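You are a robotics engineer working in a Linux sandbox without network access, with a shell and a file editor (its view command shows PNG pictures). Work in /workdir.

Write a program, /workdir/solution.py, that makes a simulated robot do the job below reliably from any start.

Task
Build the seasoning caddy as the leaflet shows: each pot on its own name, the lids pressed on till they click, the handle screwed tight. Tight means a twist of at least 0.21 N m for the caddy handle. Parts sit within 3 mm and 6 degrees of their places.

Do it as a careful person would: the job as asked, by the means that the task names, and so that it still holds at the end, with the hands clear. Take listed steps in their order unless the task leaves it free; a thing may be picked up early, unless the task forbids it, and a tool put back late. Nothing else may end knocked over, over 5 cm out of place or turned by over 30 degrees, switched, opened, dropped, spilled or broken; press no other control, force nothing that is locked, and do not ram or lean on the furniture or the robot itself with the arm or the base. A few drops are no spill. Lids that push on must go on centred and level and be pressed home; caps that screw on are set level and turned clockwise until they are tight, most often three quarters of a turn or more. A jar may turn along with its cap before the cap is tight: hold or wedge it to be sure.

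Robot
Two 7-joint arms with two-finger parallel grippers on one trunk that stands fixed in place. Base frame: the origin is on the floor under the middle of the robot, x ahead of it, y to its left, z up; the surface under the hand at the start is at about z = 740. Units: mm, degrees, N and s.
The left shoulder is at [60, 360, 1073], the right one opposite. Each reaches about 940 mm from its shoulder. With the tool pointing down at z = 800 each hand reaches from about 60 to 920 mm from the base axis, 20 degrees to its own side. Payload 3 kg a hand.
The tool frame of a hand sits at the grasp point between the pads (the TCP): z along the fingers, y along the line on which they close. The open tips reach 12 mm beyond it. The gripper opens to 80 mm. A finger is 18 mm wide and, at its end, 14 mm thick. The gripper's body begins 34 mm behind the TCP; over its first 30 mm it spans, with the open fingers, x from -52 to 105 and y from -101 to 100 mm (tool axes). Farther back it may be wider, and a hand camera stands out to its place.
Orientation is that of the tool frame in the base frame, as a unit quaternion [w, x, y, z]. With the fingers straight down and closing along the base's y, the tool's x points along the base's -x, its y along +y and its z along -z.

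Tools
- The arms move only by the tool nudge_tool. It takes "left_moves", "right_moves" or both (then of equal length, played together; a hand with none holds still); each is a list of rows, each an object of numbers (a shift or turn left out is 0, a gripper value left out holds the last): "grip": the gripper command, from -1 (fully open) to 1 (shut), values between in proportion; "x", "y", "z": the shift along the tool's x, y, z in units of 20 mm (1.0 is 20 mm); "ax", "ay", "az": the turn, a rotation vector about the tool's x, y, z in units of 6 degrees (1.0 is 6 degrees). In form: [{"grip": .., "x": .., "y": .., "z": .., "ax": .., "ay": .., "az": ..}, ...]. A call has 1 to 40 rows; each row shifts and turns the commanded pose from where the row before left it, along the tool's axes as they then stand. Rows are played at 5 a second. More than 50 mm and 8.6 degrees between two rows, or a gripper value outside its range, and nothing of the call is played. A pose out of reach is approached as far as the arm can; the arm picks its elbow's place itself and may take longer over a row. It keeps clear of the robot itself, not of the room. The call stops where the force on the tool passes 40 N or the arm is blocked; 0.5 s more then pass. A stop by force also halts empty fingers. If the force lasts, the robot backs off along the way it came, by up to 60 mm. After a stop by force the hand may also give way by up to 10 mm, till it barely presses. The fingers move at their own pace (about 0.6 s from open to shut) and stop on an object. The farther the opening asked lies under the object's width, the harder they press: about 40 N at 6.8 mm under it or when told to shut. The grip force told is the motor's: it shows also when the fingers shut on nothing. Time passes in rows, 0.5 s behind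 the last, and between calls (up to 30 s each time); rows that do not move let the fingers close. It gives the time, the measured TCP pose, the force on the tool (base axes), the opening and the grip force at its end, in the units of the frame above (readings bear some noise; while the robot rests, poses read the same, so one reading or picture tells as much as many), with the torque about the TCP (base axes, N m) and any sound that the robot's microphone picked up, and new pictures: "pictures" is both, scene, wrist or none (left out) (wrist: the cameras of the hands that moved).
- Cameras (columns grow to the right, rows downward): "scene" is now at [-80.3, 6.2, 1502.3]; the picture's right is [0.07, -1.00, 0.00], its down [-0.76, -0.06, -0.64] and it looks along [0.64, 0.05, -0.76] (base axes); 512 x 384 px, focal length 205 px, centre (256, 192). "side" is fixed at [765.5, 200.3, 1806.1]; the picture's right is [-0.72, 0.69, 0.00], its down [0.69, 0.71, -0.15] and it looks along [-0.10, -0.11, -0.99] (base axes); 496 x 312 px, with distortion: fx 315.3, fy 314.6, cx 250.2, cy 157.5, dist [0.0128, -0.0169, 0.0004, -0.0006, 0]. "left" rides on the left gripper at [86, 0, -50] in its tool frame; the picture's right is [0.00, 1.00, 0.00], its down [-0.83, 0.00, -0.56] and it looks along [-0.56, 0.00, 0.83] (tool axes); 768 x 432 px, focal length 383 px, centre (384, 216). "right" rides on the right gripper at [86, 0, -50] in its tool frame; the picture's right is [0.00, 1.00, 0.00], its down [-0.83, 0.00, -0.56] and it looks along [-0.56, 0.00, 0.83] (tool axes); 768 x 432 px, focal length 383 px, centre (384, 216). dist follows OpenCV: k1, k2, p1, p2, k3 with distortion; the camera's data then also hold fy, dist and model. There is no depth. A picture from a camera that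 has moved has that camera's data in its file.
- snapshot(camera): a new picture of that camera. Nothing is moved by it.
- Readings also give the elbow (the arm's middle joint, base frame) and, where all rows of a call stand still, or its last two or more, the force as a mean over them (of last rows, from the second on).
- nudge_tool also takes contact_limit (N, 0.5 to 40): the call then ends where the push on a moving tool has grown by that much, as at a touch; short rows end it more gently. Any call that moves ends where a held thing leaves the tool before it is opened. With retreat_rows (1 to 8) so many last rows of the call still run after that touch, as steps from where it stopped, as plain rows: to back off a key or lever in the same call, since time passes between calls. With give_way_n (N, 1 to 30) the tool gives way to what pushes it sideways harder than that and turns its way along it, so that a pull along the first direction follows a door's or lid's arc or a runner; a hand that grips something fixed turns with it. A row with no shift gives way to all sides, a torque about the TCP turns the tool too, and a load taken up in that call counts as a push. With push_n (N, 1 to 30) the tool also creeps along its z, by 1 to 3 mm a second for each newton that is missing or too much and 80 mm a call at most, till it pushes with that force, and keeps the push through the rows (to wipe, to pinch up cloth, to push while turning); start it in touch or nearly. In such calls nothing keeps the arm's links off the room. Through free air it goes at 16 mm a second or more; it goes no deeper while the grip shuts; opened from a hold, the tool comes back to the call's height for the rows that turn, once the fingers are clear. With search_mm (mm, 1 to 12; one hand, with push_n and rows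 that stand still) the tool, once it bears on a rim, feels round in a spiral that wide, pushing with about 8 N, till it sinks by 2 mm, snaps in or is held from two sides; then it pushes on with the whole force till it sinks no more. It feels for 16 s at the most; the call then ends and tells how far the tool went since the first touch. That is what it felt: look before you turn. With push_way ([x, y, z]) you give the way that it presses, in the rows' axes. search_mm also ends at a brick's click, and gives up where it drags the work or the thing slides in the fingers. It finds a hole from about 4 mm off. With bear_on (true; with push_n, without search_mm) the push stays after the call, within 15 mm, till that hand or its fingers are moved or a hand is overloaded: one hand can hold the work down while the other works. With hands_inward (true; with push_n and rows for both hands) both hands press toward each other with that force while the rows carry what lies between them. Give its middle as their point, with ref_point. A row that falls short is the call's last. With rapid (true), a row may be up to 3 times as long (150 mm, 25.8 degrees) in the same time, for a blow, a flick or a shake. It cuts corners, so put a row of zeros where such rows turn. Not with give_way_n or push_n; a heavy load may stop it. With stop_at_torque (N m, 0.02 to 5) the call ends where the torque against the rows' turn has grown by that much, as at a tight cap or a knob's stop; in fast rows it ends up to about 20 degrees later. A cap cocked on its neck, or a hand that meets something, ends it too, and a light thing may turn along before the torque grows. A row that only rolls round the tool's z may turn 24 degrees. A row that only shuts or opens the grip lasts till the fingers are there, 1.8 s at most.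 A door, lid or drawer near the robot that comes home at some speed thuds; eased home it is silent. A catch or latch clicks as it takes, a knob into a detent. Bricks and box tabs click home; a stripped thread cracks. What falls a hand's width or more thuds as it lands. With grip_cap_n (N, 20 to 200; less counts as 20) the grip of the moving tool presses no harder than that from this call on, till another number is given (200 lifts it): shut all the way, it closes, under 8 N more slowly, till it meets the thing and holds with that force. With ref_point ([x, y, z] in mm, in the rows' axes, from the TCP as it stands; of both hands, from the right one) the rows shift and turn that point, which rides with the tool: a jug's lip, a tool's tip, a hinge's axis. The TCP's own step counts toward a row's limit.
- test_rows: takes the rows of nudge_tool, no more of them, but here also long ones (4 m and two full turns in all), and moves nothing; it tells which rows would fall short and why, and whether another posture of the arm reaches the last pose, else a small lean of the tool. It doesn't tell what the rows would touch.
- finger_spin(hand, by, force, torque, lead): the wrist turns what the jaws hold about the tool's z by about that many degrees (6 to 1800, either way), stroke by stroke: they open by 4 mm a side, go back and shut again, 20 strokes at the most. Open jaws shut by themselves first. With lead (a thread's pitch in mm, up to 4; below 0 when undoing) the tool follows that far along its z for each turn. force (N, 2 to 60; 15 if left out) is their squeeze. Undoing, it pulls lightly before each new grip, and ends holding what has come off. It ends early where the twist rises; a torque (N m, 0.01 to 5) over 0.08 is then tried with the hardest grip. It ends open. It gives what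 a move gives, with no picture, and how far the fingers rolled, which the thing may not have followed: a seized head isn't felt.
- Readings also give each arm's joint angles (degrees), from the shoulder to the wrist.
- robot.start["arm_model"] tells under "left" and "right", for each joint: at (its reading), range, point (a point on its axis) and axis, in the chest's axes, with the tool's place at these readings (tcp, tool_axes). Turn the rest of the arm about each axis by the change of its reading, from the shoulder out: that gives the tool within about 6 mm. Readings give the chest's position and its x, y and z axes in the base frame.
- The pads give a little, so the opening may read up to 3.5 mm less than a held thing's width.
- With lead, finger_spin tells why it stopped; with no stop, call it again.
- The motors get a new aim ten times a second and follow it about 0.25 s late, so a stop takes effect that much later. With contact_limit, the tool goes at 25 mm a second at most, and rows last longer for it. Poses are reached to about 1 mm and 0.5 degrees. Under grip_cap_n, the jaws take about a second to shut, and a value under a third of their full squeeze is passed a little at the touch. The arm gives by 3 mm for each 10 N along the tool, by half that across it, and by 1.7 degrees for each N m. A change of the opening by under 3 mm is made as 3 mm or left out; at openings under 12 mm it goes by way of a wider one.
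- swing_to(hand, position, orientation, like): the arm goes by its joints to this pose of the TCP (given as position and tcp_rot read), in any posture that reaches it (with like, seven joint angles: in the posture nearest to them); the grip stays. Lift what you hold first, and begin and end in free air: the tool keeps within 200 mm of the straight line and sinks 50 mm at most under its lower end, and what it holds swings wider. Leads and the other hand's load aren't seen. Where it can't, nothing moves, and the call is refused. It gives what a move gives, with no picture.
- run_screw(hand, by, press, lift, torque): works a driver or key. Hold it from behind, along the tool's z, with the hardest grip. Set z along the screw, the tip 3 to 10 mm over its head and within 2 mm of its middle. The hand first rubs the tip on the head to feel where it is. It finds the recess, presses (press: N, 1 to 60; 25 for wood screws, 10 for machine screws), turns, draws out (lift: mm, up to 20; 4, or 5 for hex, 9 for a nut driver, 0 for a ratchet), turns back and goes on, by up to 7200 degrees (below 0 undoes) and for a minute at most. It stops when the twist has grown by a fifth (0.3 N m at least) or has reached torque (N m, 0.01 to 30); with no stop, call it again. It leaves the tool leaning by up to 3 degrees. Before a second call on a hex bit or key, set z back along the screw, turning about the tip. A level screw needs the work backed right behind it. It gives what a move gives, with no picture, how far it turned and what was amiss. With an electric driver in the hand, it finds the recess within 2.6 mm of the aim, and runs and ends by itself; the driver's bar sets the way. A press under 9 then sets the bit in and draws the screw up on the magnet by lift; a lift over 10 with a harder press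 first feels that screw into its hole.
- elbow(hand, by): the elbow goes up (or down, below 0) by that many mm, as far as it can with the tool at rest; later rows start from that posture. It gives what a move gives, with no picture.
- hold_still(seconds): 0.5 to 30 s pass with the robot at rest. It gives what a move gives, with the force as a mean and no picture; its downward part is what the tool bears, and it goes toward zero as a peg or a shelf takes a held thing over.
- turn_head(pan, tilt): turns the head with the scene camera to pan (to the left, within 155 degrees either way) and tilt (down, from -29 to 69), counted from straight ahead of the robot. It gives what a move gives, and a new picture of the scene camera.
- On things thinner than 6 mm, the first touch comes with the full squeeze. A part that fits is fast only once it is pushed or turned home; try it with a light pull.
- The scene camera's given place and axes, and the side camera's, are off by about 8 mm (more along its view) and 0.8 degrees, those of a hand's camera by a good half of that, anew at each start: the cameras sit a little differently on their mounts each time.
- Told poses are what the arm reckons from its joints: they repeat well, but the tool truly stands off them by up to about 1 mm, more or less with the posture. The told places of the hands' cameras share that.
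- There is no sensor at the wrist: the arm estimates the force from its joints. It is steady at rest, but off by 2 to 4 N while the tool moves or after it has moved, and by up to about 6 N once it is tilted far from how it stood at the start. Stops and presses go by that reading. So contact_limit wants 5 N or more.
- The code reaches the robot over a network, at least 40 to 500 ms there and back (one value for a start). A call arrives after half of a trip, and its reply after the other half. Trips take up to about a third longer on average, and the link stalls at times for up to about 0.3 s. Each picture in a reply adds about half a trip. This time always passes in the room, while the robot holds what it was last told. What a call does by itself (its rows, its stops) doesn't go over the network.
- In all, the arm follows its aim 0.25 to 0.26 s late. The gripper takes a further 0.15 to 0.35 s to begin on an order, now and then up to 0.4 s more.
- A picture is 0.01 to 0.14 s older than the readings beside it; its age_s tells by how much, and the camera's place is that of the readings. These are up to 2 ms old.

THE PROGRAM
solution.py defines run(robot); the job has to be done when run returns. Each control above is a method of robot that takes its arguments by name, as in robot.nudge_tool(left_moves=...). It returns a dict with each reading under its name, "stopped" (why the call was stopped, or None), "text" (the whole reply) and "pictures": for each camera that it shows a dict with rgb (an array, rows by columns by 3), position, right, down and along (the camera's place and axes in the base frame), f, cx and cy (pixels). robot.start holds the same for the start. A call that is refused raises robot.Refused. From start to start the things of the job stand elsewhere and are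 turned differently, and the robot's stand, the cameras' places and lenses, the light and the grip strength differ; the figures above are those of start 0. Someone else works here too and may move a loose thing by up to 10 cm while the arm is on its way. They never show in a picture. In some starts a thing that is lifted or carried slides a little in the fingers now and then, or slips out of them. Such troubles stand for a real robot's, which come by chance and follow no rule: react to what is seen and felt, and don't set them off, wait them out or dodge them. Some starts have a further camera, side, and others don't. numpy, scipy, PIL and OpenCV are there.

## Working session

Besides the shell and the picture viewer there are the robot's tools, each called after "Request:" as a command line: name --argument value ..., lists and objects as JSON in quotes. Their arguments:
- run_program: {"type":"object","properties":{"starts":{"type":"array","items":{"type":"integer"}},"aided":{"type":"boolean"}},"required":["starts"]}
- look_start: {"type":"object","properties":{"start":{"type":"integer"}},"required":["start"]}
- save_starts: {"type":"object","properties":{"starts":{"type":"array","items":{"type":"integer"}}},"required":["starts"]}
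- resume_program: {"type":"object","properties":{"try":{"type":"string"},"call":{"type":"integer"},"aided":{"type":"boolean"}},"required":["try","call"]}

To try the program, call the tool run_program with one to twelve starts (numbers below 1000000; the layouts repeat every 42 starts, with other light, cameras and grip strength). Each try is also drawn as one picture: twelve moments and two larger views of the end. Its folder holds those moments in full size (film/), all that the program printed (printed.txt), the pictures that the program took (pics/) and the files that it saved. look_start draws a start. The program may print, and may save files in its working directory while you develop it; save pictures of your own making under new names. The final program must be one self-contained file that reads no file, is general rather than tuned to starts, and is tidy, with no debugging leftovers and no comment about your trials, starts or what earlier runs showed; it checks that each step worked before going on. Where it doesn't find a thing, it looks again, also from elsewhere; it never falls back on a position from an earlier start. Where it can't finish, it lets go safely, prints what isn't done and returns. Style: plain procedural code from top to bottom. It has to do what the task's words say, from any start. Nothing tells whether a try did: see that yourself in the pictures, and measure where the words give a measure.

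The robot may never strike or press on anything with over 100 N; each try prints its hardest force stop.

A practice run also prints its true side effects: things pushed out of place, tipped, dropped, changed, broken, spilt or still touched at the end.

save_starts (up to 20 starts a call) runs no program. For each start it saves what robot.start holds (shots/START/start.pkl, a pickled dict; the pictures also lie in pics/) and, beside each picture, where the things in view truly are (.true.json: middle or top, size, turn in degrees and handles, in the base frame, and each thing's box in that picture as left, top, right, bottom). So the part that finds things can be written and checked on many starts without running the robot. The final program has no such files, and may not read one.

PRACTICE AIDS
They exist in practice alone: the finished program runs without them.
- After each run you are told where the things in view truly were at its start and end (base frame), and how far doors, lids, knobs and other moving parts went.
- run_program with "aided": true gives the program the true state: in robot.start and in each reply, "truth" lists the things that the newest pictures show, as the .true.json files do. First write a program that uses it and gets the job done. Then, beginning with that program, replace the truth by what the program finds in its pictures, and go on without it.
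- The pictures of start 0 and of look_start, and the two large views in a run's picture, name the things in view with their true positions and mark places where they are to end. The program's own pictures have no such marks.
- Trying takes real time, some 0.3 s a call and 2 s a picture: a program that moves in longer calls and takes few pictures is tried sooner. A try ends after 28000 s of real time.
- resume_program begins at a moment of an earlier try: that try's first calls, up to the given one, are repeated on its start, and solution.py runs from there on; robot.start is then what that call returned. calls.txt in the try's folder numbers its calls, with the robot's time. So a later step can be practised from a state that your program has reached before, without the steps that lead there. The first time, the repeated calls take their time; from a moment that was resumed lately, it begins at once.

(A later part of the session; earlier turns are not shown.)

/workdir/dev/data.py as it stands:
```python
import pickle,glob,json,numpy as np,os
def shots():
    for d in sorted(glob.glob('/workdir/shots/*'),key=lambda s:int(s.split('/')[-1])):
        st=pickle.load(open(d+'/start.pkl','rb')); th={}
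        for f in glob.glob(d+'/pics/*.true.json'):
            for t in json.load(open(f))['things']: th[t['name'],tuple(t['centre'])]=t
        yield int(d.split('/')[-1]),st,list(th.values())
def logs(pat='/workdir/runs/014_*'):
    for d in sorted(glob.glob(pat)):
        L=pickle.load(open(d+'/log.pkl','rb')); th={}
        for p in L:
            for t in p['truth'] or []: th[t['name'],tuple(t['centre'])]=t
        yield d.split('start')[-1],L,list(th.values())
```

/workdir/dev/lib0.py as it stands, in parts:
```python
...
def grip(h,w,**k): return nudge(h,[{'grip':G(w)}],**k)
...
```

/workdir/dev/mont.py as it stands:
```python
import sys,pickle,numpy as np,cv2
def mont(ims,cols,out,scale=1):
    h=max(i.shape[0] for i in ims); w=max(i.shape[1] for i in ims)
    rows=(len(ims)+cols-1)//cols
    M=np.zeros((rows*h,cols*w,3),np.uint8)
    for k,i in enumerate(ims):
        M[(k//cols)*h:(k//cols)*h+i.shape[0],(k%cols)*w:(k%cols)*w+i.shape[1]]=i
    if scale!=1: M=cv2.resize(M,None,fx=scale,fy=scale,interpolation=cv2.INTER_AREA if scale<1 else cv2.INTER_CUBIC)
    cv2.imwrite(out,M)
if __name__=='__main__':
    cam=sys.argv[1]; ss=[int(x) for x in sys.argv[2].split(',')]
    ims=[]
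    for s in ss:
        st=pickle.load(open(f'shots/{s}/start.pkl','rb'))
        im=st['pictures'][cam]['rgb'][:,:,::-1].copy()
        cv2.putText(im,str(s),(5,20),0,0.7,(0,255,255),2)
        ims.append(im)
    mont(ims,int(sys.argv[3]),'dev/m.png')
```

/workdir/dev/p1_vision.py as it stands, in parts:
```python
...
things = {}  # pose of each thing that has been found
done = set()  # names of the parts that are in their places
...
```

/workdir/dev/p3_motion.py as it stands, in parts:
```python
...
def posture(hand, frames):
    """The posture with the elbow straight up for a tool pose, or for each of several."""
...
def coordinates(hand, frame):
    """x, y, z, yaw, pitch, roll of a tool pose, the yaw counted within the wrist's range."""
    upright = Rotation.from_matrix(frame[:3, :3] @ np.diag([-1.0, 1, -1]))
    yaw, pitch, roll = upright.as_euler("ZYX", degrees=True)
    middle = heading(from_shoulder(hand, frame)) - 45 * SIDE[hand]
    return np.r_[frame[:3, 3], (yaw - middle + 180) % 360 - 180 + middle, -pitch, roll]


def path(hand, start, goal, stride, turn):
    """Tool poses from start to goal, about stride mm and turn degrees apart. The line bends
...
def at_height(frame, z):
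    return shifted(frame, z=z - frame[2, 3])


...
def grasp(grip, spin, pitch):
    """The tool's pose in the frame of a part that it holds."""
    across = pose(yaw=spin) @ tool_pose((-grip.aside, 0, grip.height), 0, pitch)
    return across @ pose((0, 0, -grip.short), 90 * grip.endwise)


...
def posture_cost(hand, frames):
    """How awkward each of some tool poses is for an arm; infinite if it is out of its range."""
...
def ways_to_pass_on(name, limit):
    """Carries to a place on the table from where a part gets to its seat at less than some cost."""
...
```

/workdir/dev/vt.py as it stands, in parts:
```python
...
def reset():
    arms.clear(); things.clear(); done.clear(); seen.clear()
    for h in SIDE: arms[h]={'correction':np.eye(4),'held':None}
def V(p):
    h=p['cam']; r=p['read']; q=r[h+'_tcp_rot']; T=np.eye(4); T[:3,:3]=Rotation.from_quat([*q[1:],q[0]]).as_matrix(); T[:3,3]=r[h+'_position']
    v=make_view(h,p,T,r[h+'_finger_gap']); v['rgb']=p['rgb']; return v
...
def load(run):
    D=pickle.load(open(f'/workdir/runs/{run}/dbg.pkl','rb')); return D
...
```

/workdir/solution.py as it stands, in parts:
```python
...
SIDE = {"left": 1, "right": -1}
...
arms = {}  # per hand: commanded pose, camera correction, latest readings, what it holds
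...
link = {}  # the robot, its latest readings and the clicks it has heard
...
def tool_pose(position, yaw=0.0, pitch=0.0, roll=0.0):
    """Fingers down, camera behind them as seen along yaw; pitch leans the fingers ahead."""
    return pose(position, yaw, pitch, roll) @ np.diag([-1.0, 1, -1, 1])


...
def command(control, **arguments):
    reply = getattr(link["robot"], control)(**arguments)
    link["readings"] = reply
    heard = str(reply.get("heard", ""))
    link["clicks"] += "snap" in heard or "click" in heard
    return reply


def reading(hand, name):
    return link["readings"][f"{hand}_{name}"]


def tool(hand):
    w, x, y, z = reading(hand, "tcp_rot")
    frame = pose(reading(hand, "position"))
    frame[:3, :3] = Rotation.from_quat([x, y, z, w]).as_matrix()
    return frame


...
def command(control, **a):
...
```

View /workdir/dev/m.png

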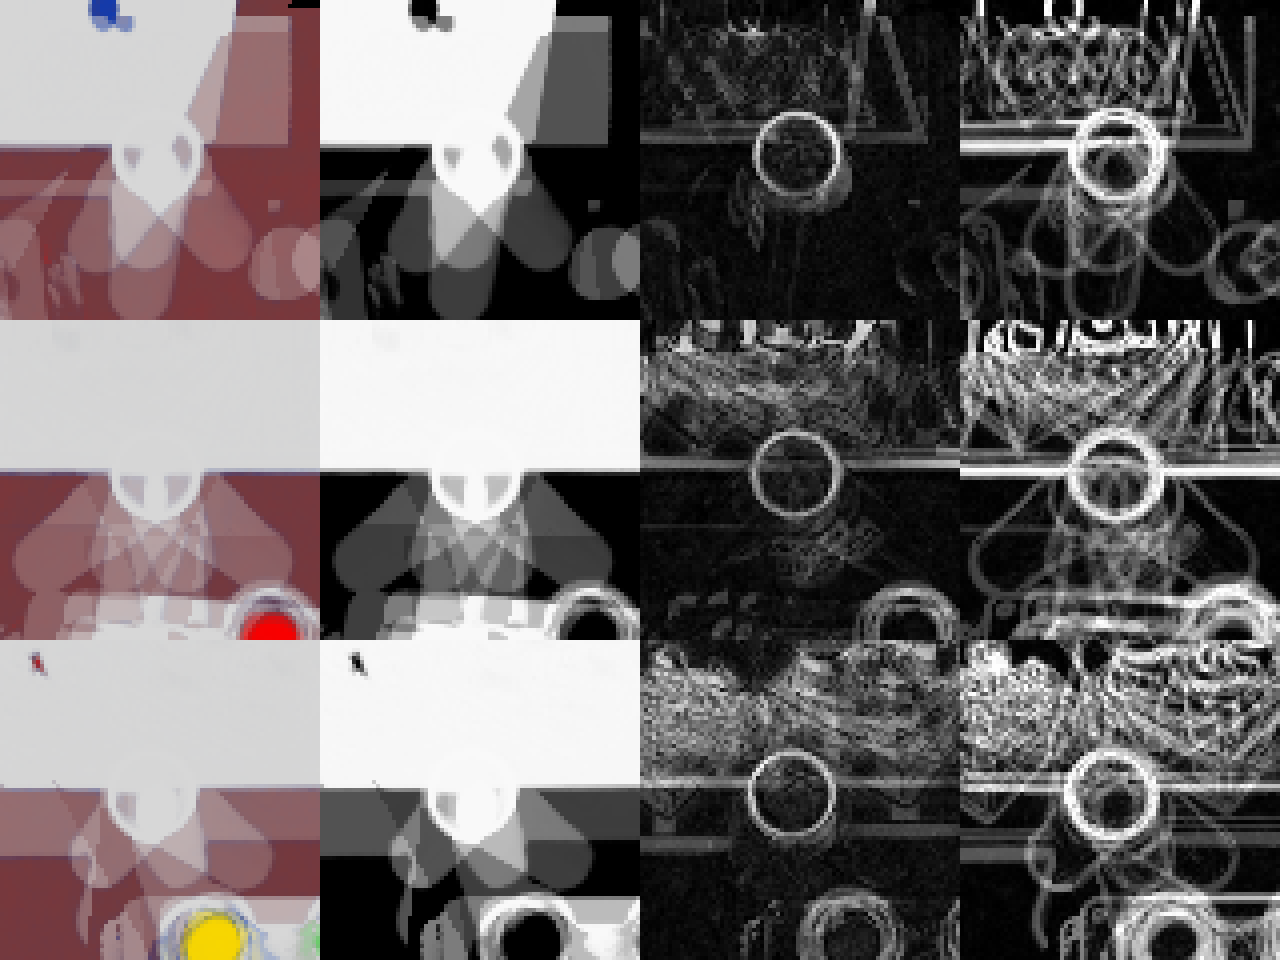

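```bash
cd /workdir/dev; cat ed.py; ls ../runs | tail -40 | tr '\n' ' '; cat > t17.py <<'E'
exec(open('vt.py').read())
import os
def surveys(run):
    D=load(run); V=D['views']; out=[]; i=0
    while i+8<=len(V):
        if all(abs(V[j]['tool'][2,3]-1075)<4 and not V[j]['held'] for j in range(i,i+8)) and V[i]['hand']==V[i+3]['hand']!=V[i+4]['hand']==V[i+7]['hand']:
            out.append(i); i+=8
        else: i+=1
    return D,out
def truths(D,i):
    T={}
    for j in range(i,i+8):
        for t in D['views'][j]['truth'] or []: T[t['name']]=t
    return T
if __name__=='__main__':
  for run in sorted(os.listdir('../runs')):
    if os.path.exists(f'../runs/{run}/dbg.pkl'):
        D,S=surveys(run); print(run,S,end=' | ')
E
python3 t17.py; grep -n "thud" ../runs/037_start86/trace.txt | cut -c1-220
```

```text
import glob
def rep(old,new,count=1):
    hits=[f for f in sorted(glob.glob('/workdir/dev/p[0-9]_*.py'))+['/workdir/dev/hooks.py'] if old in open(f).read()]
    assert hits,('not found',old[:80])
    s=open(hits[0]).read(); assert count==0 or s.count(old)==count,('count',s.count(old),old[:80])
    open(hits[0],'w').write(s.replace(old,new))
def fn(name,new):
    """replace a whole top-level function"""
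    import re
    for f in sorted(glob.glob('/workdir/dev/p[0-9]_*.py')):
        s=open(f).read(); m=re.search(r'^def '+name+r'\(.*?(?=^\n\n\S|\Z)',s,re.S|re.M)
        if m:
            new=new.strip('\n')
            open(f,'w').write(s[:m.start()]+(new+'\n' if new else '')+(s[m.end():] if new else s[m.end():].lstrip('\n'))); return
    raise KeyError(name)
022_start13 022_start5 023_start0 023_start15 023_start20 023_start23 023_start29 023_start9 024_start0 025_start0 026_start0 027_start15 028_start0 028_start15 028_start20 028_start9 029_start0 030_start13 030_start5 031_start44 031_start57 031_start62 031_start65 031_start71 031_start75 032_start36 033_start20 033_start36 034_start20 034_start36 035_start23 035_start36 036_start20 036_start23 037_start117 037_start55 037_start63 037_start70 037_start72 037_start86 015_start7 [0] | 017_start2 [0, 33, 57, 69, 85, 97, 109, 121, 133, 143] | 017_start23 [0, 23, 32, 41, 50, 61, 69] | 017_start36 [0, 55, 67, 78] | 017_start7 [0, 49, 57, 69, 77, 85, 93, 101, 109] | 021_start2 [0, 26, 34, 42, 58, 66, 74, 82, 90, 98] | 021_start23 [0, 53, 66, 74, 82, 90, 100, 108, 116, 126] | 021_start36 [0, 34, 43, 52, 61, 70, 79, 88, 97, 106] | 021_start7 [0, 52] | 022_start13 [0, 26, 34] | 022_start5 [0, 27, 35] | 023_start0 [0, 31, 63, 71] | 023_start15 [0, 16, 24, 32, 40, 48, 56, 64, 72, 80] | 023_start20 [0, 18, 40, 48, 56, 68, 76, 84, 92, 100, 108] | 023_start23 [0, 56, 70, 80, 88, 96, 106, 114, 122, 132] | 023_start29 [0, 18, 66, 76, 86, 96, 106, 116] | 023_start9 [0, 16, 24, 32, 40, 48, 56, 64, 72, 80] | 024_start0 [] | 025_start0 [] | 026_start0 [] | 027_start15 [] | 028_start0 [0, 22, 52, 72] | 028_start15 [0, 22, 42, 66, 89, 100, 111, 122, 133, 144, 155, 166, 177] | 028_start20 [0, 29, 39, 47, 59, 67, 75, 83, 91, 99] | 028_start9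 [0, 25, 52, 72] | 029_start0 [] | 030_start13 [0, 52] | 030_start5 [0, 22, 32, 42, 62] | 031_start44 [0, 54, 62, 70, 80] | 031_start57 [0, 24, 64] | 031_start62 [0, 17, 27, 35, 43, 51, 59, 67, 75, 83] | 031_start65 [0] | 031_start71 [0, 27, 63] | 031_start75 [0, 48, 56, 64, 72, 80, 88, 96, 104, 112] | 032_start36 [] | 033_start20 [0, 18, 26, 34, 42, 50, 58, 66, 74, 82, 90, 98, 106, 114] | 033_start36 [0, 18, 26, 34, 42, 50, 58, 66, 74, 82, 90, 98, 106, 114] | 034_start20 [0, 18, 28, 38, 48, 56, 64] | 034_start36 [0, 18, 26, 34, 42, 50, 58, 66, 74, 82] | 035_start23 [0, 26, 34, 42, 50, 58, 66, 74, 82] | 035_start36 [0, 18, 28, 38, 48, 57] | 036_start20 [0, 18, 27, 37] | 036_start23 [0, 28] | 037_start117 [0, 19, 28, 71] | 037_start55 [0, 21, 29, 37, 57, 65, 73, 81, 89, 97] | 037_start63 [0, 28, 36, 44, 56, 64, 72, 80, 88, 96] | 037_start70 [0, 17, 33, 41, 49, 66, 74, 82, 90, 98, 106] | 037_start72 [0, 20, 28, 36, 56, 64, 72, 80, 88, 96] | 037_start86 [0, 52, 62, 72] | 483:   657       . r 1 0.125  [ 489.1 -181.9  998.4] F [-1.0, -1.0, 1.1] M -0.11 gap 34.8 0.0  {'heard': 'thud'}
```

```bash
cd /workdir/dev; sed -n 455,530p ../runs/037_start86/trace.txt | cut -c1-200; ls ../runs/037_start86 ../runs/037_start86/film
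```

```text
   608   measure  handle #62 q0.63 step [-13.   -5.7   0.   -2.6   8.1   0. ] at [ 675.5 -142.   759.1] tilt 95.8 truth-est [-1.5 -0.   0.9] tilt 95
   608  < survey = None
   608  > fit_part handle
   608   < tick_off handle = False
   608   > pass_on handle ((193.63 right (103 31 48 0 0 False) 66 347.92 <[ 540. -200.  740.] y0.0 t0.0> 198.43) (198.49 right (103 31 48 0 0 False) 66 347.92 <[ 540. -200.  740.] y0.0 t0.0> 183.43) (
   608    > pick handle (193.63 right (103 31 48 0 0 False) 66 347.92 <[ 540. -200.  740.] y0.0 t0.0> 198.43)
   616       . r 1 -0.19999999999999996 {'grip_cap_n': 200} [ 400.9 -299.5 1075.3] F [-0.4, -0.5, 1.1] M -0.03 gap 48.0 0.1  
   619         . r 1  {'hand': 'right'} [ 651.9 -179.4  999.9] F [-0.2, -1.6, 1.9] M -0.14 gap 48.0 0.0  
   619      < swing right = None
   622      measure  handle #70 q0.71 step [ 4.6  2.1  1.4  1.1 -2.7 -0. ] at [ 675.3 -143.2  757. ] tilt 93.0 truth-est [-1.3  1.2  3. ] tilt 95
   625     < locate right = True
   631       . r 15  {'contact_limit': 7} [ 651.2 -179.6  772.7] F [-0.7, -1.2, 0.9] M -0.18 gap 48.0 0.1  
   634       . r 11  {'contact_limit': 5} [ 652.3 -179.9  762.5] F [0.5, -1.4, 2.8] M -0.05 gap 48.0 0.0 touch 
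   636       . r 1 1.0  [ 652.  -179.9  763.5] F [0.9, -1.1, 2.5] M -0.07 gap 31.0 26.1  
   638    < pick = True
   638    > set_down right ((<[ 540. -200.  740.] y0.0 t0.0> 198.43) (<[ 540. -200.  740.] y0.0 t0.0> 183.43) (<[ 460. -200.  740.] y0.0 t0.0> 201.80) (<[ 460. -200.  740.] y0.0 t0.0> 186.80) (<[720. 
   640     < swing right = None
   645       . r 7   [ 585.4 -191.3 1000.7] F [-0.7, -0.9, 0.3] M -0.02 gap 30.7 25.3  {'right hand out of reach, approached as far as the arm can': 'row 2 (row 2: joint 2, 7 at its end (1 is at the s
   645     < swing right = None
   646       . r 7   [ 584.6 -191.7 1000.3] F [0.2, -0.5, 0.5] M -0.04 gap 30.7 26.1  {'right hand out of reach, approached as far as the arm can': 'row 1 (row 1: joint 2, 7 at its end (1 is at the sh
   646     < swing right = None
   649       . r 6   [ 467.  -197.3  912.2] F [-1.9, -0.7, 1.4] M 0.03 gap 30.7 26.1  {'right hand out of reach, approached as far as the arm can': 'row 4 (row 4: joint 2, 7 at its end (1 is at the sh
   651       . r 3   [ 466.4 -197.7  934.3] F [-2.2, -0.5, 1.5] M 0.11 gap 30.7 26.1  {'right hand out of reach, approached as far as the arm can': 'row 2 (row 2: joint 2, 7 at its end (1 is at the sh
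   652     < swing right = None
   653       . r 13   [ 489.4 -180.6 1000.4] F [-2.4, -0.8, 2.4] M -0.05 gap 30.7 26.1  {'right hand out of reach, approached as far as the arm can': 'row 2 (row 2: joint 2, 7 at its end (1 is at the 
   653     < swing right = None
   654       . r 14   [ 489.8 -180.9 1001.3] F [-2.8, -0.2, 1.7] M 0.0 gap 30.7 26.2  {'right hand out of reach, approached as far as the arm can': 'row 1 (row 1: joint 2, 7 at its end (1 is at the sh
   655       . r 40  {'contact_limit': 6} [ 489.1 -181.8  997.5] F [-1.3, -1.5, 0.7] M -0.11 gap 30.7 25.9  {'right hand out of reach, approached as far as the arm can': 'row 3 (row 3: joint 2, 7 at i
   657       . r 1 0.125  [ 489.1 -181.9  998.4] F [-1.0, -1.0, 1.1] M -0.11 gap 34.8 0.0  {'heard': 'thud'}
   658       . r 1 -0.25  [ 489.  -181.9  998.4] F [-1.0, -1.1, 1.2] M -0.13 gap 49.9 0.1  
   660    < set_down = False
   660   < pass_on = False
   660  < fit_part = False
   660  > survey
   662     . r 1 -1.0  [ 489.2 -181.6 1043.6] F [-2.0, -1.2, 2.4] M -0.04 gap 79.7 0.0  
   667      . r 1  {'hand': 'right'} [ 460.   -89.7 1075.3] F [-0.4, -1.7, 1.2] M -0.06 gap 79.7 0.1  
   667   < swing right = None
   669      . r 1  {'hand': 'right'} [ 680.1 -110.3 1075.3] F [0.1, -0.3, 1.3] M -0.04 gap 79.7 0.0  
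   669   < swing right = None
   672      . r 1  {'hand': 'right'} [ 675.2 -379.  1074.7] F [-0.6, -0.7, 1.5] M -0.08 gap 79.7 0.1  
   672   < swing right = None
   674      . r 1  {'hand': 'right'} [ 419.4 -359.8 1074.7] F [0.1, -0.6, 2.4] M -0.02 gap 79.7 0.1  
   674   < swing right = None
   676     . l 1 -1.0  [ 399.7  399.8 1075.4] F [0.6, 0.1, -1.8] M 0.05 gap 79.9 0.1  
   679      . l 1  {'hand': 'left'} [ 460.7   91.  1074.6] F [-0.6, -0.3, 0.3] M 0.11 gap 79.9 0.1  
   679   < swing left = None
   682      . l 1  {'hand': 'left'} [ 679.3  109.8 1075.6] F [0.4, 0.5, -1.1] M 0.07 gap 79.9 0.0  
   682   < swing left = None
   684      . l 1  {'hand': 'left'} [ 675.   379.  1075.3] F [0.7, -1.4, -0.2] M -0.01 gap 79.9 0.2  
   684   < swing left = None
   687      . l 1  {'hand': 'left'} [ 419.9  359.6 1074.9] F [1.2, -1.0, -1.0] M 0.11 gap 79.9 0.1  
   687   < swing left = None
   687   measure  plate #72 q0.73 step [ 0.   0.1 -0.   0.   0.   0. ] at [495.2  19.2 777.5] tilt 0.0 truth-est [-0.2  0.8 -0.5] tilt 0
   687   < find_lying_handle {} = (0.67 <[842. 675. 752.] y180.0 t87.7>)
   687   < find_standing_handle {} = (0.89 <[ 485.  -182.5  740. ] y0.0 t0.0>)
   687   measure  handle #72 q0.88 step [-1.   2.1 -1.1  0.  -0.  -0. ] at [ 484.  -180.4  797.4] tilt 0.0 truth-est [0.  0.4 0.6] tilt 0
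   687  < survey = None
   687  > fit_part handle
   687   < tick_off handle = False
   687   > pick handle (0.76 left (103 31 48 0 0 False) 0 -51.88 <[495.2  19.2 779. ] y-66.8 t0.0> 28.72)
   693      . l 1 -0.19999999999999996 {'grip_cap_n': 200} [ 420.4  359.6 1075. ] F [1.1, -1.2, -1.2] M 0.1 gap 48.0 0.0  
   696        . l 1  {'hand': 'left'} [ 484.1 -180.8  999.5] F [0.2, 0.0, -0.8] M 0.07 gap 48.0 0.1  
   696     < swing left = None
   697     measure  handle #80 q0.97 step [-1.5  0.  -0.7  0.  -0.1 -0. ] at [ 483.  -179.1  796.6] tilt 0.1 truth-est [ 1.  -0.9  1.4] tilt 0
   698    < locate left = True
   704      . l 14  {'contact_limit': 7} [ 482.5 -179.   851.8] F [-0.2, -0.1, 0.1] M 0.06 gap 48.0 0.0  
   706      . l 9  {'contact_limit': 5} [ 482.6 -179.2  842. ] F [0.2, 0.0, -0.7] M 0.09 gap 48.0 0.1  
   708      . l 1 1.0  [ 482.5 -179.3  842. ] F [0.2, -0.2, -0.6] M 0.08 gap 31.2 25.9  
   709    inhand truth-model (tool axes) [-1.4 -0.  -2.4] tilt 0
   709    measure HELD handle #81 q0.92 step [ 1.3  0.6  0.8  0.6 -1.4 -0. ] at [ 482.1 -178.8  822.5] tilt 1.1 truth-est [ 0.9 -1.2  1.5] tilt 0
   709    measure HELD handle #81 q0.69 step [ 3.1  0.5  1.  -0.2 -0.6  0. ] at [ 484.3 -180.4  818.6] tilt 0.5 truth-est [-1.3  0.4  5.4] tilt 0
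   709    measure HELD handle #81 q0.45 step [ 5.1  0.5  0.9  0.4 -0.3 -0. ] at [ 485.2 -182.5  814.6] tilt 0.2 truth-est [-2.2  2.5  9.4] tilt 0
   709    measure HELD handle #81 q0.31 step [ 7.4  0.3  0.9  0.4 -2.1  0. ] at [ 485.3 -183.   810.4] tilt 1.8 truth-est [-2.3  3.  13.6] tilt 0
   709   < pick = True
   709   > insert left handle 28.72
   714    inhand truth-model (tool axes) [-1.   0.9 -0.9] tilt 1
../runs/037_start86:
calls.txt
dbg.pkl
film
film.png
pics
printed.txt
solution.py
trace.txt

../runs/037_start86/film:
00_0s.png
01_42s.png
02_97s.png
03_123s.png
04_179s.png
05_249s.png
06_354s.png
07_486s.png
08_669s.png
09_786s.png
10_920s.png
11_1062s.png
```

```bash
cd /workdir/dev; grep -n "chilli\|fit_part\|pass_on\|pick" ../runs/037_start55/trace.txt | cut -c1-200 | head -60
```

```text
43:    73  < find_standing_pot chilli pot = (1.04 <[382.5 180.  740. ] y0.0 t0.0>)
44:    73  measure  chilli pot #0 q0.96 step [-1.   0.2  0.3 -0.  -0.  -0. ] at [381.5 180.2 775.3] tilt 0.0 truth-est [-1.5 -0.2 -0.3] tilt 0
58:    73  > fit_part plate
60:    73   > pick plate (2.09 left (3 64.50 80 0 0 False) 0 315 <[679.1  -2.4 776. ] y161.6 t0.0> 135)
74:   109   < pick = True
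88:   129  < fit_part = True
89:   129  > fit_part chilli pot
90:   129   < tick_off chilli pot = False
91:   129   > pick chilli pot (7.82 right (58 54 78 0 0 False) 0 59.24 <[732.6  24.2 747. ] y161.5 t0.0> -131.77)
97:   141     measure  chilli pot #20 q0.07 step [ 7.1  7.3  0.  -0.   0.  -0. ] at [378.8 190.  775.3] tilt 0.0 truth-est [-37.8  33.   -0.3] tilt 0
99:   141   < pick = False
100:   141  < fit_part = False
125:   168   < find_standing_pot chilli pot = (1.02 <[330. 240. 740.] y0.0 t0.0>)
126:   168   measure  chilli pot #21 q1.00 step [-0.9 -1.4 -0.1 -0.  -0.  -0. ] at [329.1 238.6 774.9] tilt 0.0 truth-est [-2.1  0.4  0.1] tilt 0
141:   168  > fit_part chilli pot
142:   168   < tick_off chilli pot = False
143:   168   > pick chilli pot (6.91 right (58 54 78 0 0 False) 0 65.79 <[732.8  25.2 747. ] y161.7 t0.0> -131.91)
148:   189   < pick = False
149:   189  < fit_part = False
174:   214   < find_standing_pot chilli pot = (1.03 <[330. 240. 740.] y0.0 t0.0>)
175:   214   measure  chilli pot #29 q0.95 step [-0.5 -1.3  0.1  0.  -0.   0. ] at [329.5 238.7 775.1] tilt 0.0 truth-est [-2.5  0.3 -0.1] tilt 0
190:   214  > fit_part chilli pot
191:   214   < tick_off chilli pot = False
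192:   214   > pick chilli pot (7.48 right (58 54 78 0 0 False) 0 80.76 <[732.9  25.3 747. ] y161.7 t0.0> -131.91)
197:   237   < pick = False
198:   237  < fit_part = False
223:   259   < find_standing_pot chilli pot = (0.73 <[330. 240. 740.] y0.0 t0.0>)
224:   259   measure  chilli pot #37 q1.00 step [-1.  -1.2  0.   0.  -0.   0. ] at [329.  238.8 775. ] tilt 0.0 truth-est [-2.   0.2 -0. ] tilt 0
239:   259  > fit_part peanut pot
241:   259   > pick peanut pot (1.00 right (58 54 78 0 0 False) 0 51.00 <[706.3 -54.4 747. ] y161.7 t0.0> -106.40)
255:   291   < pick = True
270:   313  < fit_part = True
271:   313  > fit_part sugar pot
273:   313   > pick sugar pot (0.01 left (58 54 78 0 0 False) 0 -12.82 <[653.   52.4 747. ] y161.7 t0.0> -189.08)
289:   338   < pick = True
304:   359  < fit_part = True
305:   359  > fit_part herb pot
307:   359   > pick herb pot (2.00 left (58 54 78 0 0 False) 0 -0.48 <[626.8 -27.8 747. ] y161.5 t0.0> -135.92)
321:   381   < pick = True
336:   405  < fit_part = True
337:   405  > fit_part chilli pot
338:   405   < tick_off chilli pot = False
339:   405   > pick chilli pot (7.00 right (58 54 78 0 0 False) 0 410.81 <[732.5  24.4 747. ] y161.7 t0.0> -131.90)
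346:   420   < pick = False
347:   420  < fit_part = False
368:   445   < find_standing_pot chilli pot = (1.02 <[330. 240. 740.] y0.0 t0.0>)
369:   445   measure  chilli pot #57 q0.98 step [-0.8 -1.5 -0.1 -0.  -0.  -0. ] at [329.2 238.5 774.9] tilt 0.0 truth-est [-2.2  0.5  0.1] tilt 0
382:   445  > fit_part chilli pot
383:   445   < tick_off chilli pot = False
384:   445   > pick chilli pot (7.72 right (58 54 78 0 0 False) 0 95.78 <[732.5  25.1 747. ] y161.8 t0.0> -131.99)
389:   464   < pick = False
390:   464  < fit_part = False
411:   489   < find_standing_pot chilli pot = (1.03 <[330. 240. 740.] y0.0 t0.0>)
412:   489   measure  chilli pot #65 q1.00 step [-0.7 -1.3  0.1  0.  -0.  -0. ] at [329.3 238.7 775.1] tilt 0.0 truth-est [-2.3  0.3 -0.1] tilt 0
425:   489  > fit_part chilli pot
426:   489   < tick_off chilli pot = False
427:   489   > pick chilli pot (7.74 right (58 54 78 0 0 False) 0 395.78 <[732.6  25.1 747. ] y161.7 t0.0> -131.93)
432:   507   < pick = False
433:   507  < fit_part = False
454:   533   < find_standing_pot chilli pot = (0.73 <[330. 240. 740.] y0.0 t0.0>)
```

```bash
cd /workdir/dev; sed -n '143,149p;192,198p;339,347p' ../runs/037_start55/trace.txt | cut -c1-330;  sed -n '470,482p' ../runs/037_start86/trace.txt | cut -c1-520; sed -n '1,400p' ../runs/037_start86/calls.txt | head -3 | cut -c1-300; awk '$0 ~ /swing/' ../runs/037_start86/calls.txt | tail -22 | cut -c1-260
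```

```text
   168   > pick chilli pot (6.91 right (58 54 78 0 0 False) 0 65.79 <[732.8  25.2 747. ] y161.7 t0.0> -131.91)
   180      . r 1 -0.95 {'grip_cap_n': 200} [ 400.  -400.  1075.5] F [2.1, -1.0, -0.6] M -0.15 gap 80.1 0.0  
   181     < swing right = None
   189       . r 6   [ 331.5  221.  1075. ] F [0.7, 0.0, 0.0] M -0.15 gap 80.1 0.1  {'right hand out of reach, approached as far as the arm can': 'row 6 (row 6: the arm would meet the other arm; short by 18.0 mm and 2.0 degrees)'}
   189    < locate right = False
   189   < pick = False
   189  < fit_part = False
   214   > pick chilli pot (7.48 right (58 54 78 0 0 False) 0 80.76 <[732.9  25.3 747. ] y161.7 t0.0> -131.91)
   227      . r 1 -0.95 {'grip_cap_n': 200} [ 400.5 -399.6 1075.4] F [1.9, -1.1, -1.6] M -0.22 gap 80.1 0.1  
   228     < swing right = None
   237       . r 6   [ 331.1  222.1 1075.5] F [1.7, -1.0, 0.9] M -0.19 gap 80.1 0.0  {'right hand out of reach, approached as far as the arm can': 'row 6 (row 6: the arm would meet the other arm; short by 17.0 mm and 2.0 degrees)'}
   237    < locate right = False
   237   < pick = False
   237  < fit_part = False
   405   > pick chilli pot (7.00 right (58 54 78 0 0 False) 0 410.81 <[732.5  24.4 747. ] y161.7 t0.0> -131.90)
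   409      . r 1 -0.95 {'grip_cap_n': 200} [ 400.6 -399.8 1076. ] F [1.5, 0.4, 0.2] M -0.23 gap 77.9 0.1  
   413        . l 1  {'hand': 'left'} [ 399.4  399.9 1075.3] F [0.1, -1.6, 0.0] M 0.0 gap 64.9 0.0  
   413     < swing left = None
   413     < swing right = None
   420       . r 7   [ 330.8  218.1 1075.6] F [0.5, -1.1, 2.0] M -0.09 gap 77.9 0.0  {'right hand out of reach, approached as far as the arm can': 'row 7 (row 7: the arm would meet the other arm; short by 20.0 mm and 2.0 degrees)'}
   420    < locate right = False
   420   < pick = False
   420  < fit_part = False
   638    > set_down right ((<[ 540. -200.  740.] y0.0 t0.0> 198.43) (<[ 540. -200.  740.] y0.0 t0.0> 183.43) (<[ 460. -200.  740.] y0.0 t0.0> 201.80) (<[ 460. -200.  740.] y0.0 t0.0> 186.80) (<[720.   0. 740.] y0.0 t0.0> 103.61) (<[720.  80. 740.] y0.0 t0.0> 93.69))
   640     < swing right = None
   645       . r 7   [ 585.4 -191.3 1000.7] F [-0.7, -0.9, 0.3] M -0.02 gap 30.7 25.3  {'right hand out of reach, approached as far as the arm can': 'row 2 (row 2: joint 2, 7 at its end (1 is at the shoulder); short by 2.0 mm and 4.0 degrees)'}
   645     < swing right = None
   646       . r 7   [ 584.6 -191.7 1000.3] F [0.2, -0.5, 0.5] M -0.04 gap 30.7 26.1  {'right hand out of reach, approached as far as the arm can': 'row 1 (row 1: joint 2, 7 at its end (1 is at the shoulder); short by 4.0 mm and 6.0 degrees)'}
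   646     < swing right = None
   649       . r 6   [ 467.  -197.3  912.2] F [-1.9, -0.7, 1.4] M 0.03 gap 30.7 26.1  {'right hand out of reach, approached as far as the arm can': 'row 4 (row 4: joint 2, 7 at its end (1 is at the shoulder); short by 5.0 mm and 0.0 degrees)'}
   651       . r 3   [ 466.4 -197.7  934.3] F [-2.2, -0.5, 1.5] M 0.11 gap 30.7 26.1  {'right hand out of reach, approached as far as the arm can': 'row 2 (row 2: joint 2, 7 at its end (1 is at the shoulder); short by 2.0 mm and 5.0 degrees)'}
   652     < swing right = None
   653       . r 13   [ 489.4 -180.6 1000.4] F [-2.4, -0.8, 2.4] M -0.05 gap 30.7 26.1  {'right hand out of reach, approached as far as the arm can': 'row 2 (row 2: joint 2, 7 at its end (1 is at the shoulder); short by 20.0 mm and 6.0 degrees)'}
   653     < swing right = None
   654       . r 14   [ 489.8 -180.9 1001.3] F [-2.8, -0.2, 1.7] M 0.0 gap 30.7 26.2  {'right hand out of reach, approached as far as the arm can': 'row 1 (row 1: joint 2, 7 at its end (1 is at the shoulder); short by 24.0 mm and 7.0 degrees)'}
   655       . r 40  {'contact_limit': 6} [ 489.1 -181.8  997.5] F [-1.3, -1.5, 0.7] M -0.11 gap 30.7 25.9  {'right hand out of reach, approached as far as the arm can': 'row 3 (row 3: joint 2, 7 at its end (1 is at the shoulder); short by 4.0 mm and 0.0 degrees)'}
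1 0.8 s nudge_tool
2 2.9 s swing_to
3 4.8 s swing_to
342 547.6 s swing_to
344 549.9 s swing_to
347 561.9 s swing_to
365 586.9 s swing_to
367 589.0 s swing_to
369 591.4 s swing_to
371 594.4 s swing_to
375 599.4 s swing_to
377 602.2 s swing_to
379 604.6 s swing_to
381 607.5 s swing_to
384 618.6 s swing_to
417 667.0 s swing_to
419 669.0 s swing_to
421 671.5 s swing_to
423 674.5 s swing_to
427 678.9 s swing_to
429 681.6 s swing_to
431 684.1 s swing_to
433 687.1 s swing_to
436 695.8 s swing_to
694 1062.3 s swing_to
```

```bash
cd /workdir/dev
sed -n '395,416p' ../runs/037_start86/calls.txt | tr '\n' ';'; cat > t18.py <<'E'
exec(open('t17.py').read().split("if __name__")[0])
reset(); D=load('037_start86'); use(D,range(62,70)); d=D['views'][70]; things.update(d['things']); done.update(d['done'])
print(things['handle'], things['right wall'][1,3]+100, things['base'][:3,3])
for i in (70,71): print(coordinates('right',D['views'][i]['tool']))
ways=ways_to_pass_on('handle',np.inf)
for w in ways[:6]:
    a=things['handle']@grasp(w.grip,w.pick_spin,w.pitch); b=w.target@grasp(w.grip,w.drop_spin,w.pitch)
    print(round(w.cost),w.hand,w.grip.height,w.pitch)
    for f in (a,at_height(a,1000),at_height(b,1000),b): p=posture(w.hand,f); print('   ',coordinates(w.hand,f),np.array(p.joints),round(p.reach),posture_cost(w.hand,f[None]))
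import pickle
s=pickle.load(open('../shots/0/start.pkl','rb'))
print([j['range'] for j in s['arm_model']['right']['joints']] if 'joints' in s['arm_model']['right'] else s['arm_model']['right'])
E
python3 t18.py
```

```text
395 630.9 s nudge_tool;396 633.7 s nudge_tool;397 634.5 s nudge_tool;398 635.7 s nudge_tool;399 637.5 s nudge_tool;400 639.9 s nudge_tool;401 643.2 s nudge_tool;402 645.0 s nudge_tool;403 646.0 s nudge_tool;404 647.7 s nudge_tool;405 649.1 s nudge_tool;406 649.9 s nudge_tool;407 650.9 s nudge_tool;408 652.1 s nudge_tool;409 653.2 s nudge_tool;410 654.2 s nudge_tool;411 655.4 s nudge_tool;412 656.2 s nudge_tool;413 657.4 s nudge_tool;414 658.5 s nudge_tool;415 660.3 s nudge_tool;416 662.0 s nudge_tool;[[ -0.12   0.84  -0.53 706.65]
 [  0.2   -0.51  -0.84 -92.81]
 [ -0.97  -0.21  -0.1  765.03]
 [  0.     0.     0.     1.  ]] -625.0 [495.11  19.26 740.  ]
[ 652.5  -179.7   845.    232.28  -29.01  -13.54]
[ 592.8  -144.1   868.7   232.01  -29.36  -13.57]
196 right 103 66
    [ 651.75 -179.33  754.58  232.04  -29.24  -13.71] [ 14.21  41.16   0.   110.88  67.84  31.1   79.05] 536 [57.48]
    [ 651.75 -179.33 1000.    232.04  -29.24  -13.71] [ 11.51  12.45   0.   117.37  43.29  45.45 106.13] 508 [inf]
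    [ 540.   -200.   1000.    198.43   66.      0.  ] [  18.43   42.93    0.     71.5    -0.    131.56 -180.  ] 666 [65.67]
    [ 540.   -200.    843.    198.43   66.      0.  ] [  18.43   55.8     0.     72.79   -0.    117.42 -180.  ] 663 [65.67]
201 right 103 66
    [ 651.75 -179.33  754.58  232.04  -29.24  -13.71] [ 14.21  41.16   0.   110.88  67.84  31.1   79.05] 536 [57.48]
    [ 651.75 -179.33 1000.    232.04  -29.24  -13.71] [ 11.51  12.45   0.   117.37  43.29  45.45 106.13] 508 [inf]
    [ 540.   -200.   1000.    183.43   66.      0.  ] [  13.42   41.46    0.     74.27   11.82  129.34 -168.34] 659 [65.67]
    [ 540.   -200.    843.    183.43   66.      0.  ] [  13.8    54.59    0.     75.2    10.49  115.48 -171.19] 656 [65.72]
201 right 103 66
    [ 651.75 -179.33  754.58  232.04  -29.24  -13.71] [ 14.21  41.16   0.   110.88  67.84  31.1   79.05] 536 [57.48]
    [ 651.75 -179.33 1000.    232.04  -29.24  -13.71] [ 11.51  12.45   0.   117.37  43.29  45.45 106.13] 508 [inf]
    [ 460.  -200.  1000.   201.8   66.     0. ] [  21.8    27.94    0.     96.46    0.    121.6  -180.  ] 591 [68.73]
    [ 460.  -200.   843.   201.8   66.     0. ] [  21.8    42.69    0.     97.43    0.    105.88 -180.  ] 588 [69.95]
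207 right 103 66
    [ 651.75 -179.33  754.58  232.04  -29.24  -13.71] [ 14.21  41.16   0.   110.88  67.84  31.1   79.05] 536 [57.48]
    [ 651.75 -179.33 1000.    232.04  -29.24  -13.71] [ 11.51  12.45   0.   117.37  43.29  45.45 106.13] 508 [inf]
    [ 460.  -200.  1000.   186.8   66.     0. ] [  16.51   27.      0.     98.14   10.26  120.16 -170.82] 585 [69.52]
    [ 460.  -200.   843.   186.8   66.     0. ] [  16.9    41.95    0.     98.91    9.53  104.6  -173.43] 582 [70.77]
218 left 103 66
    [ 651.75 -179.33  754.58 -116.83  -29.24   13.71] [ 48.52  78.85   0.    40.02 -36.26  63.34 -54.59] 715 [69.8]
    [ 651.75 -179.33 1000.   -116.83  -29.24   13.71] [ 49.43  55.33   0.    47.77 -32.92  76.84 -63.33] 708 [59.94]
    [ 720.     80.   1000.   -112.99   66.      0.  ] [   8.1    46.39    0.     71.35   62.01   91.06 -121.1 ] 666 [65.77]
    [ 720.     80.    843.   -112.99   66.      0.  ] [   8.65   61.63    0.     66.43   62.55   85.84 -130.04] 677 [66.91]
219 left 103 66
    [ 651.75 -179.33  754.58 -116.83  -29.24   13.71] [ 48.52  78.85   0.    40.02 -36.26  63.34 -54.59] 715 [69.8]
    [ 651.75 -179.33 1000.   -116.83  -29.24   13.71] [ 49.43  55.33   0.    47.77 -32.92  76.84 -63.33] 708 [59.94]
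    [ 720.      0.   1000.   -103.61   66.      0.  ] [  15.57   43.24    0.     77.48   69.92   76.44 -117.77] 651 [65.92]
    [ 720.      0.    843.   -103.61   66.      0.  ] [  16.     58.88    0.     72.09   72.82   72.82 -127.72] 664 [66.35]
{'at': [14.34, 14.8, 5.65, 112.78, -1.83, 52.52, 20.89], 'range': [[-164.0, 164.0], [-99.0, 99.0], [-164.0, 164.0], [6.0, 174.0], [-164.0, 164.0], [-33.0, 179.0], [-209.0, 119.0]], 'point': [[60.0, -360.0, 0.0], [60.0, -360.0, 0.0], [138.2, -340.0, 305.5], [213.1, -312.5, 284.5], [545.5, -188.3, 116.2], [545.5, -188.3, 116.2], [627.7, -156.9, 9.2]], 'axis': [[0.0, 0.0, 1.0], [-0.2477, 0.9688, 0.0], [0.2475, 0.0633, 0.9668], [-0.3387, 0.9406, 0.0251], [0.7411, 0.2831, -0.6087], [-0.3571, 0.9341, -0.0003], [-0.0001, -0.0003, -1.0]], 'slides': [False, False, False, False, False, False, False], 'tcp': [627.7, -156.9, -90.8], 'tool_axes': [[-1.0, -0.0005, 0.0001], [-0.0005, 1.0, -0.0003], [-0.0001, -0.0003, -1.0]]}
```

```bash
cd /workdir/dev; cat build.sh; cat > x9.py <<'E'

def _run(robot):
    link.update(robot=robot, readings=robot.start, clicks=0)
    for hand in SIDE:
        arms[hand] = {"aim": tool(hand), "correction": np.eye(4), "held": None, "parked": False}
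    h='right'
    def sw(goal):
        x, y, z, w = Rotation.from_matrix(goal[:3, :3]).as_quat()
        try:
            r=command("swing_to", hand=h, position=goal[:3, 3].tolist(), orientation=[w, x, y, z], like=np.array(posture(h, goal).joints).tolist())
            print('ok', r['stopped'], r['time_s'], r['right_joint angles'], r['right_finger_gap']); return True
        except robot.Refused as e:
            print('refused', e)
    print(reading(h,'position'), reading(h,'joint angles'))
    g=tool_pose((540,-200,1000),198.43,66)
    if not sw(g):
        for yaw in (60,):
            m=tool_pose((540,-200,1075),yaw,0); print(np.array(posture(h,m).joints))
            sw(m)
        sw(g)
E
./build.sh; cat x9.py >> ../solution.py; tail -5 ../solution.py
```

```text
#!/bin/bash
cd /workdir; cat dev/p[0-9]_*.py > solution.py; [ "$1" = final ] || cat dev/hooks.py >> solution.py
python3 -c "import solution" && wc -l solution.py
1556 solution.py
    if not sw(g):
        for yaw in (60,):
            m=tool_pose((540,-200,1075),yaw,0); print(np.array(posture(h,m).joints))
            sw(m)
        sw(g)
```

Request:
resume_program --try "037_start86" --call 400 --aided true

```text
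start 86: the program ran to its end; ended at 649 s after 3 calls; force stops 0; side effects: caddy handle is still touched; picture: runs/038_start86/film.png
truly, at the start (base frame, mm): caddy base middle [496.0, 19.0, 766.0], turned -67.0 degrees; caddy well plate middle [761.0, -302.0, 741.0], turned -1.0 degrees; chilli seasoning pot middle [798.0, 272.0, 775.0], turned 67.0 degrees; sugar seasoning pot middle [577.0, 328.0, 775.0], turned -81.0 degrees; peanut seasoning pot middle [590.0, 244.0, 775.0], turned 104.0 degrees; herb seasoning pot middle [689.0, 107.0, 775.0], turned -97.0 degrees; seasoning pot lid middle [779.0, 130.0, 754.0], turned -65.0 degrees; seasoning pot lid middle [461.0, 210.0, 754.0], turned -160.0 degrees; seasoning pot lid middle [733.0, -79.0, 754.0], turned 120.0 degrees; seasoning pot lid middle [711.0, 23.0, 754.0], turned -31.0 degrees; caddy handle middle [674.0, -143.0, 760.0], turned 172.0 degrees; wooden plate rest middle [615.0, -210.0, 747.0], turned -97.0 degrees; wooden peg stand middle [620.0, -355.0, 751.0], turned -90.0 degrees; caddy leaflet middle [954.0, 30.0, 873.0], turned -90.0 degrees
truly, at the end (base frame, mm): caddy base middle [495.0, 19.0, 766.0], turned -67.0 degrees; caddy well plate middle [495.0, 20.0, 777.0], turned 23.0 degrees; chilli seasoning pot middle [440.0, 43.0, 782.0], turned 49.0 degrees; sugar seasoning pot middle [473.0, -37.0, 782.0], turned -76.0 degrees; peanut seasoning pot middle [517.0, 76.0, 782.0], turned 100.0 degrees; herb seasoning pot middle [550.0, -3.0, 782.0], turned -111.0 degrees; seasoning pot lid middle [473.0, -37.0, 824.0], turned -91.0 degrees; seasoning pot lid middle [517.0, 76.0, 824.0], turned -171.0 degrees; seasoning pot lid middle [440.0, 43.0,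 824.0], turned 144.0 degrees; seasoning pot lid middle [550.0, -3.0, 824.0], turned -41.0 degrees; caddy handle middle [535.0, -201.0, 957.0], turned 46.0 degrees; wooden plate rest middle [615.0, -210.0, 747.0], turned -97.0 degrees; wooden peg stand middle [620.0, -355.0, 751.0], turned -90.0 degrees
[651.8, -180.8, 999.5] [13.1, 12.6, -1.5, 116.7, 39.5, 46.2, 110.1]
refused it found no way there; nothing moved
[ 18.4  -7.2   0.  126.2   0.   60.9 -41.6]
ok None 644.4 [13.2, -7.2, 5.0, 126.4, 0.8, 60.7, -42.1] 30.7
ok None 648.8 [15.8, 43.2, 3.9, 71.0, -1.2, 131.9, -178.5] 30.7
cpu 0 views 0 time 648.8 done 0 elbow 0 surveys None
```

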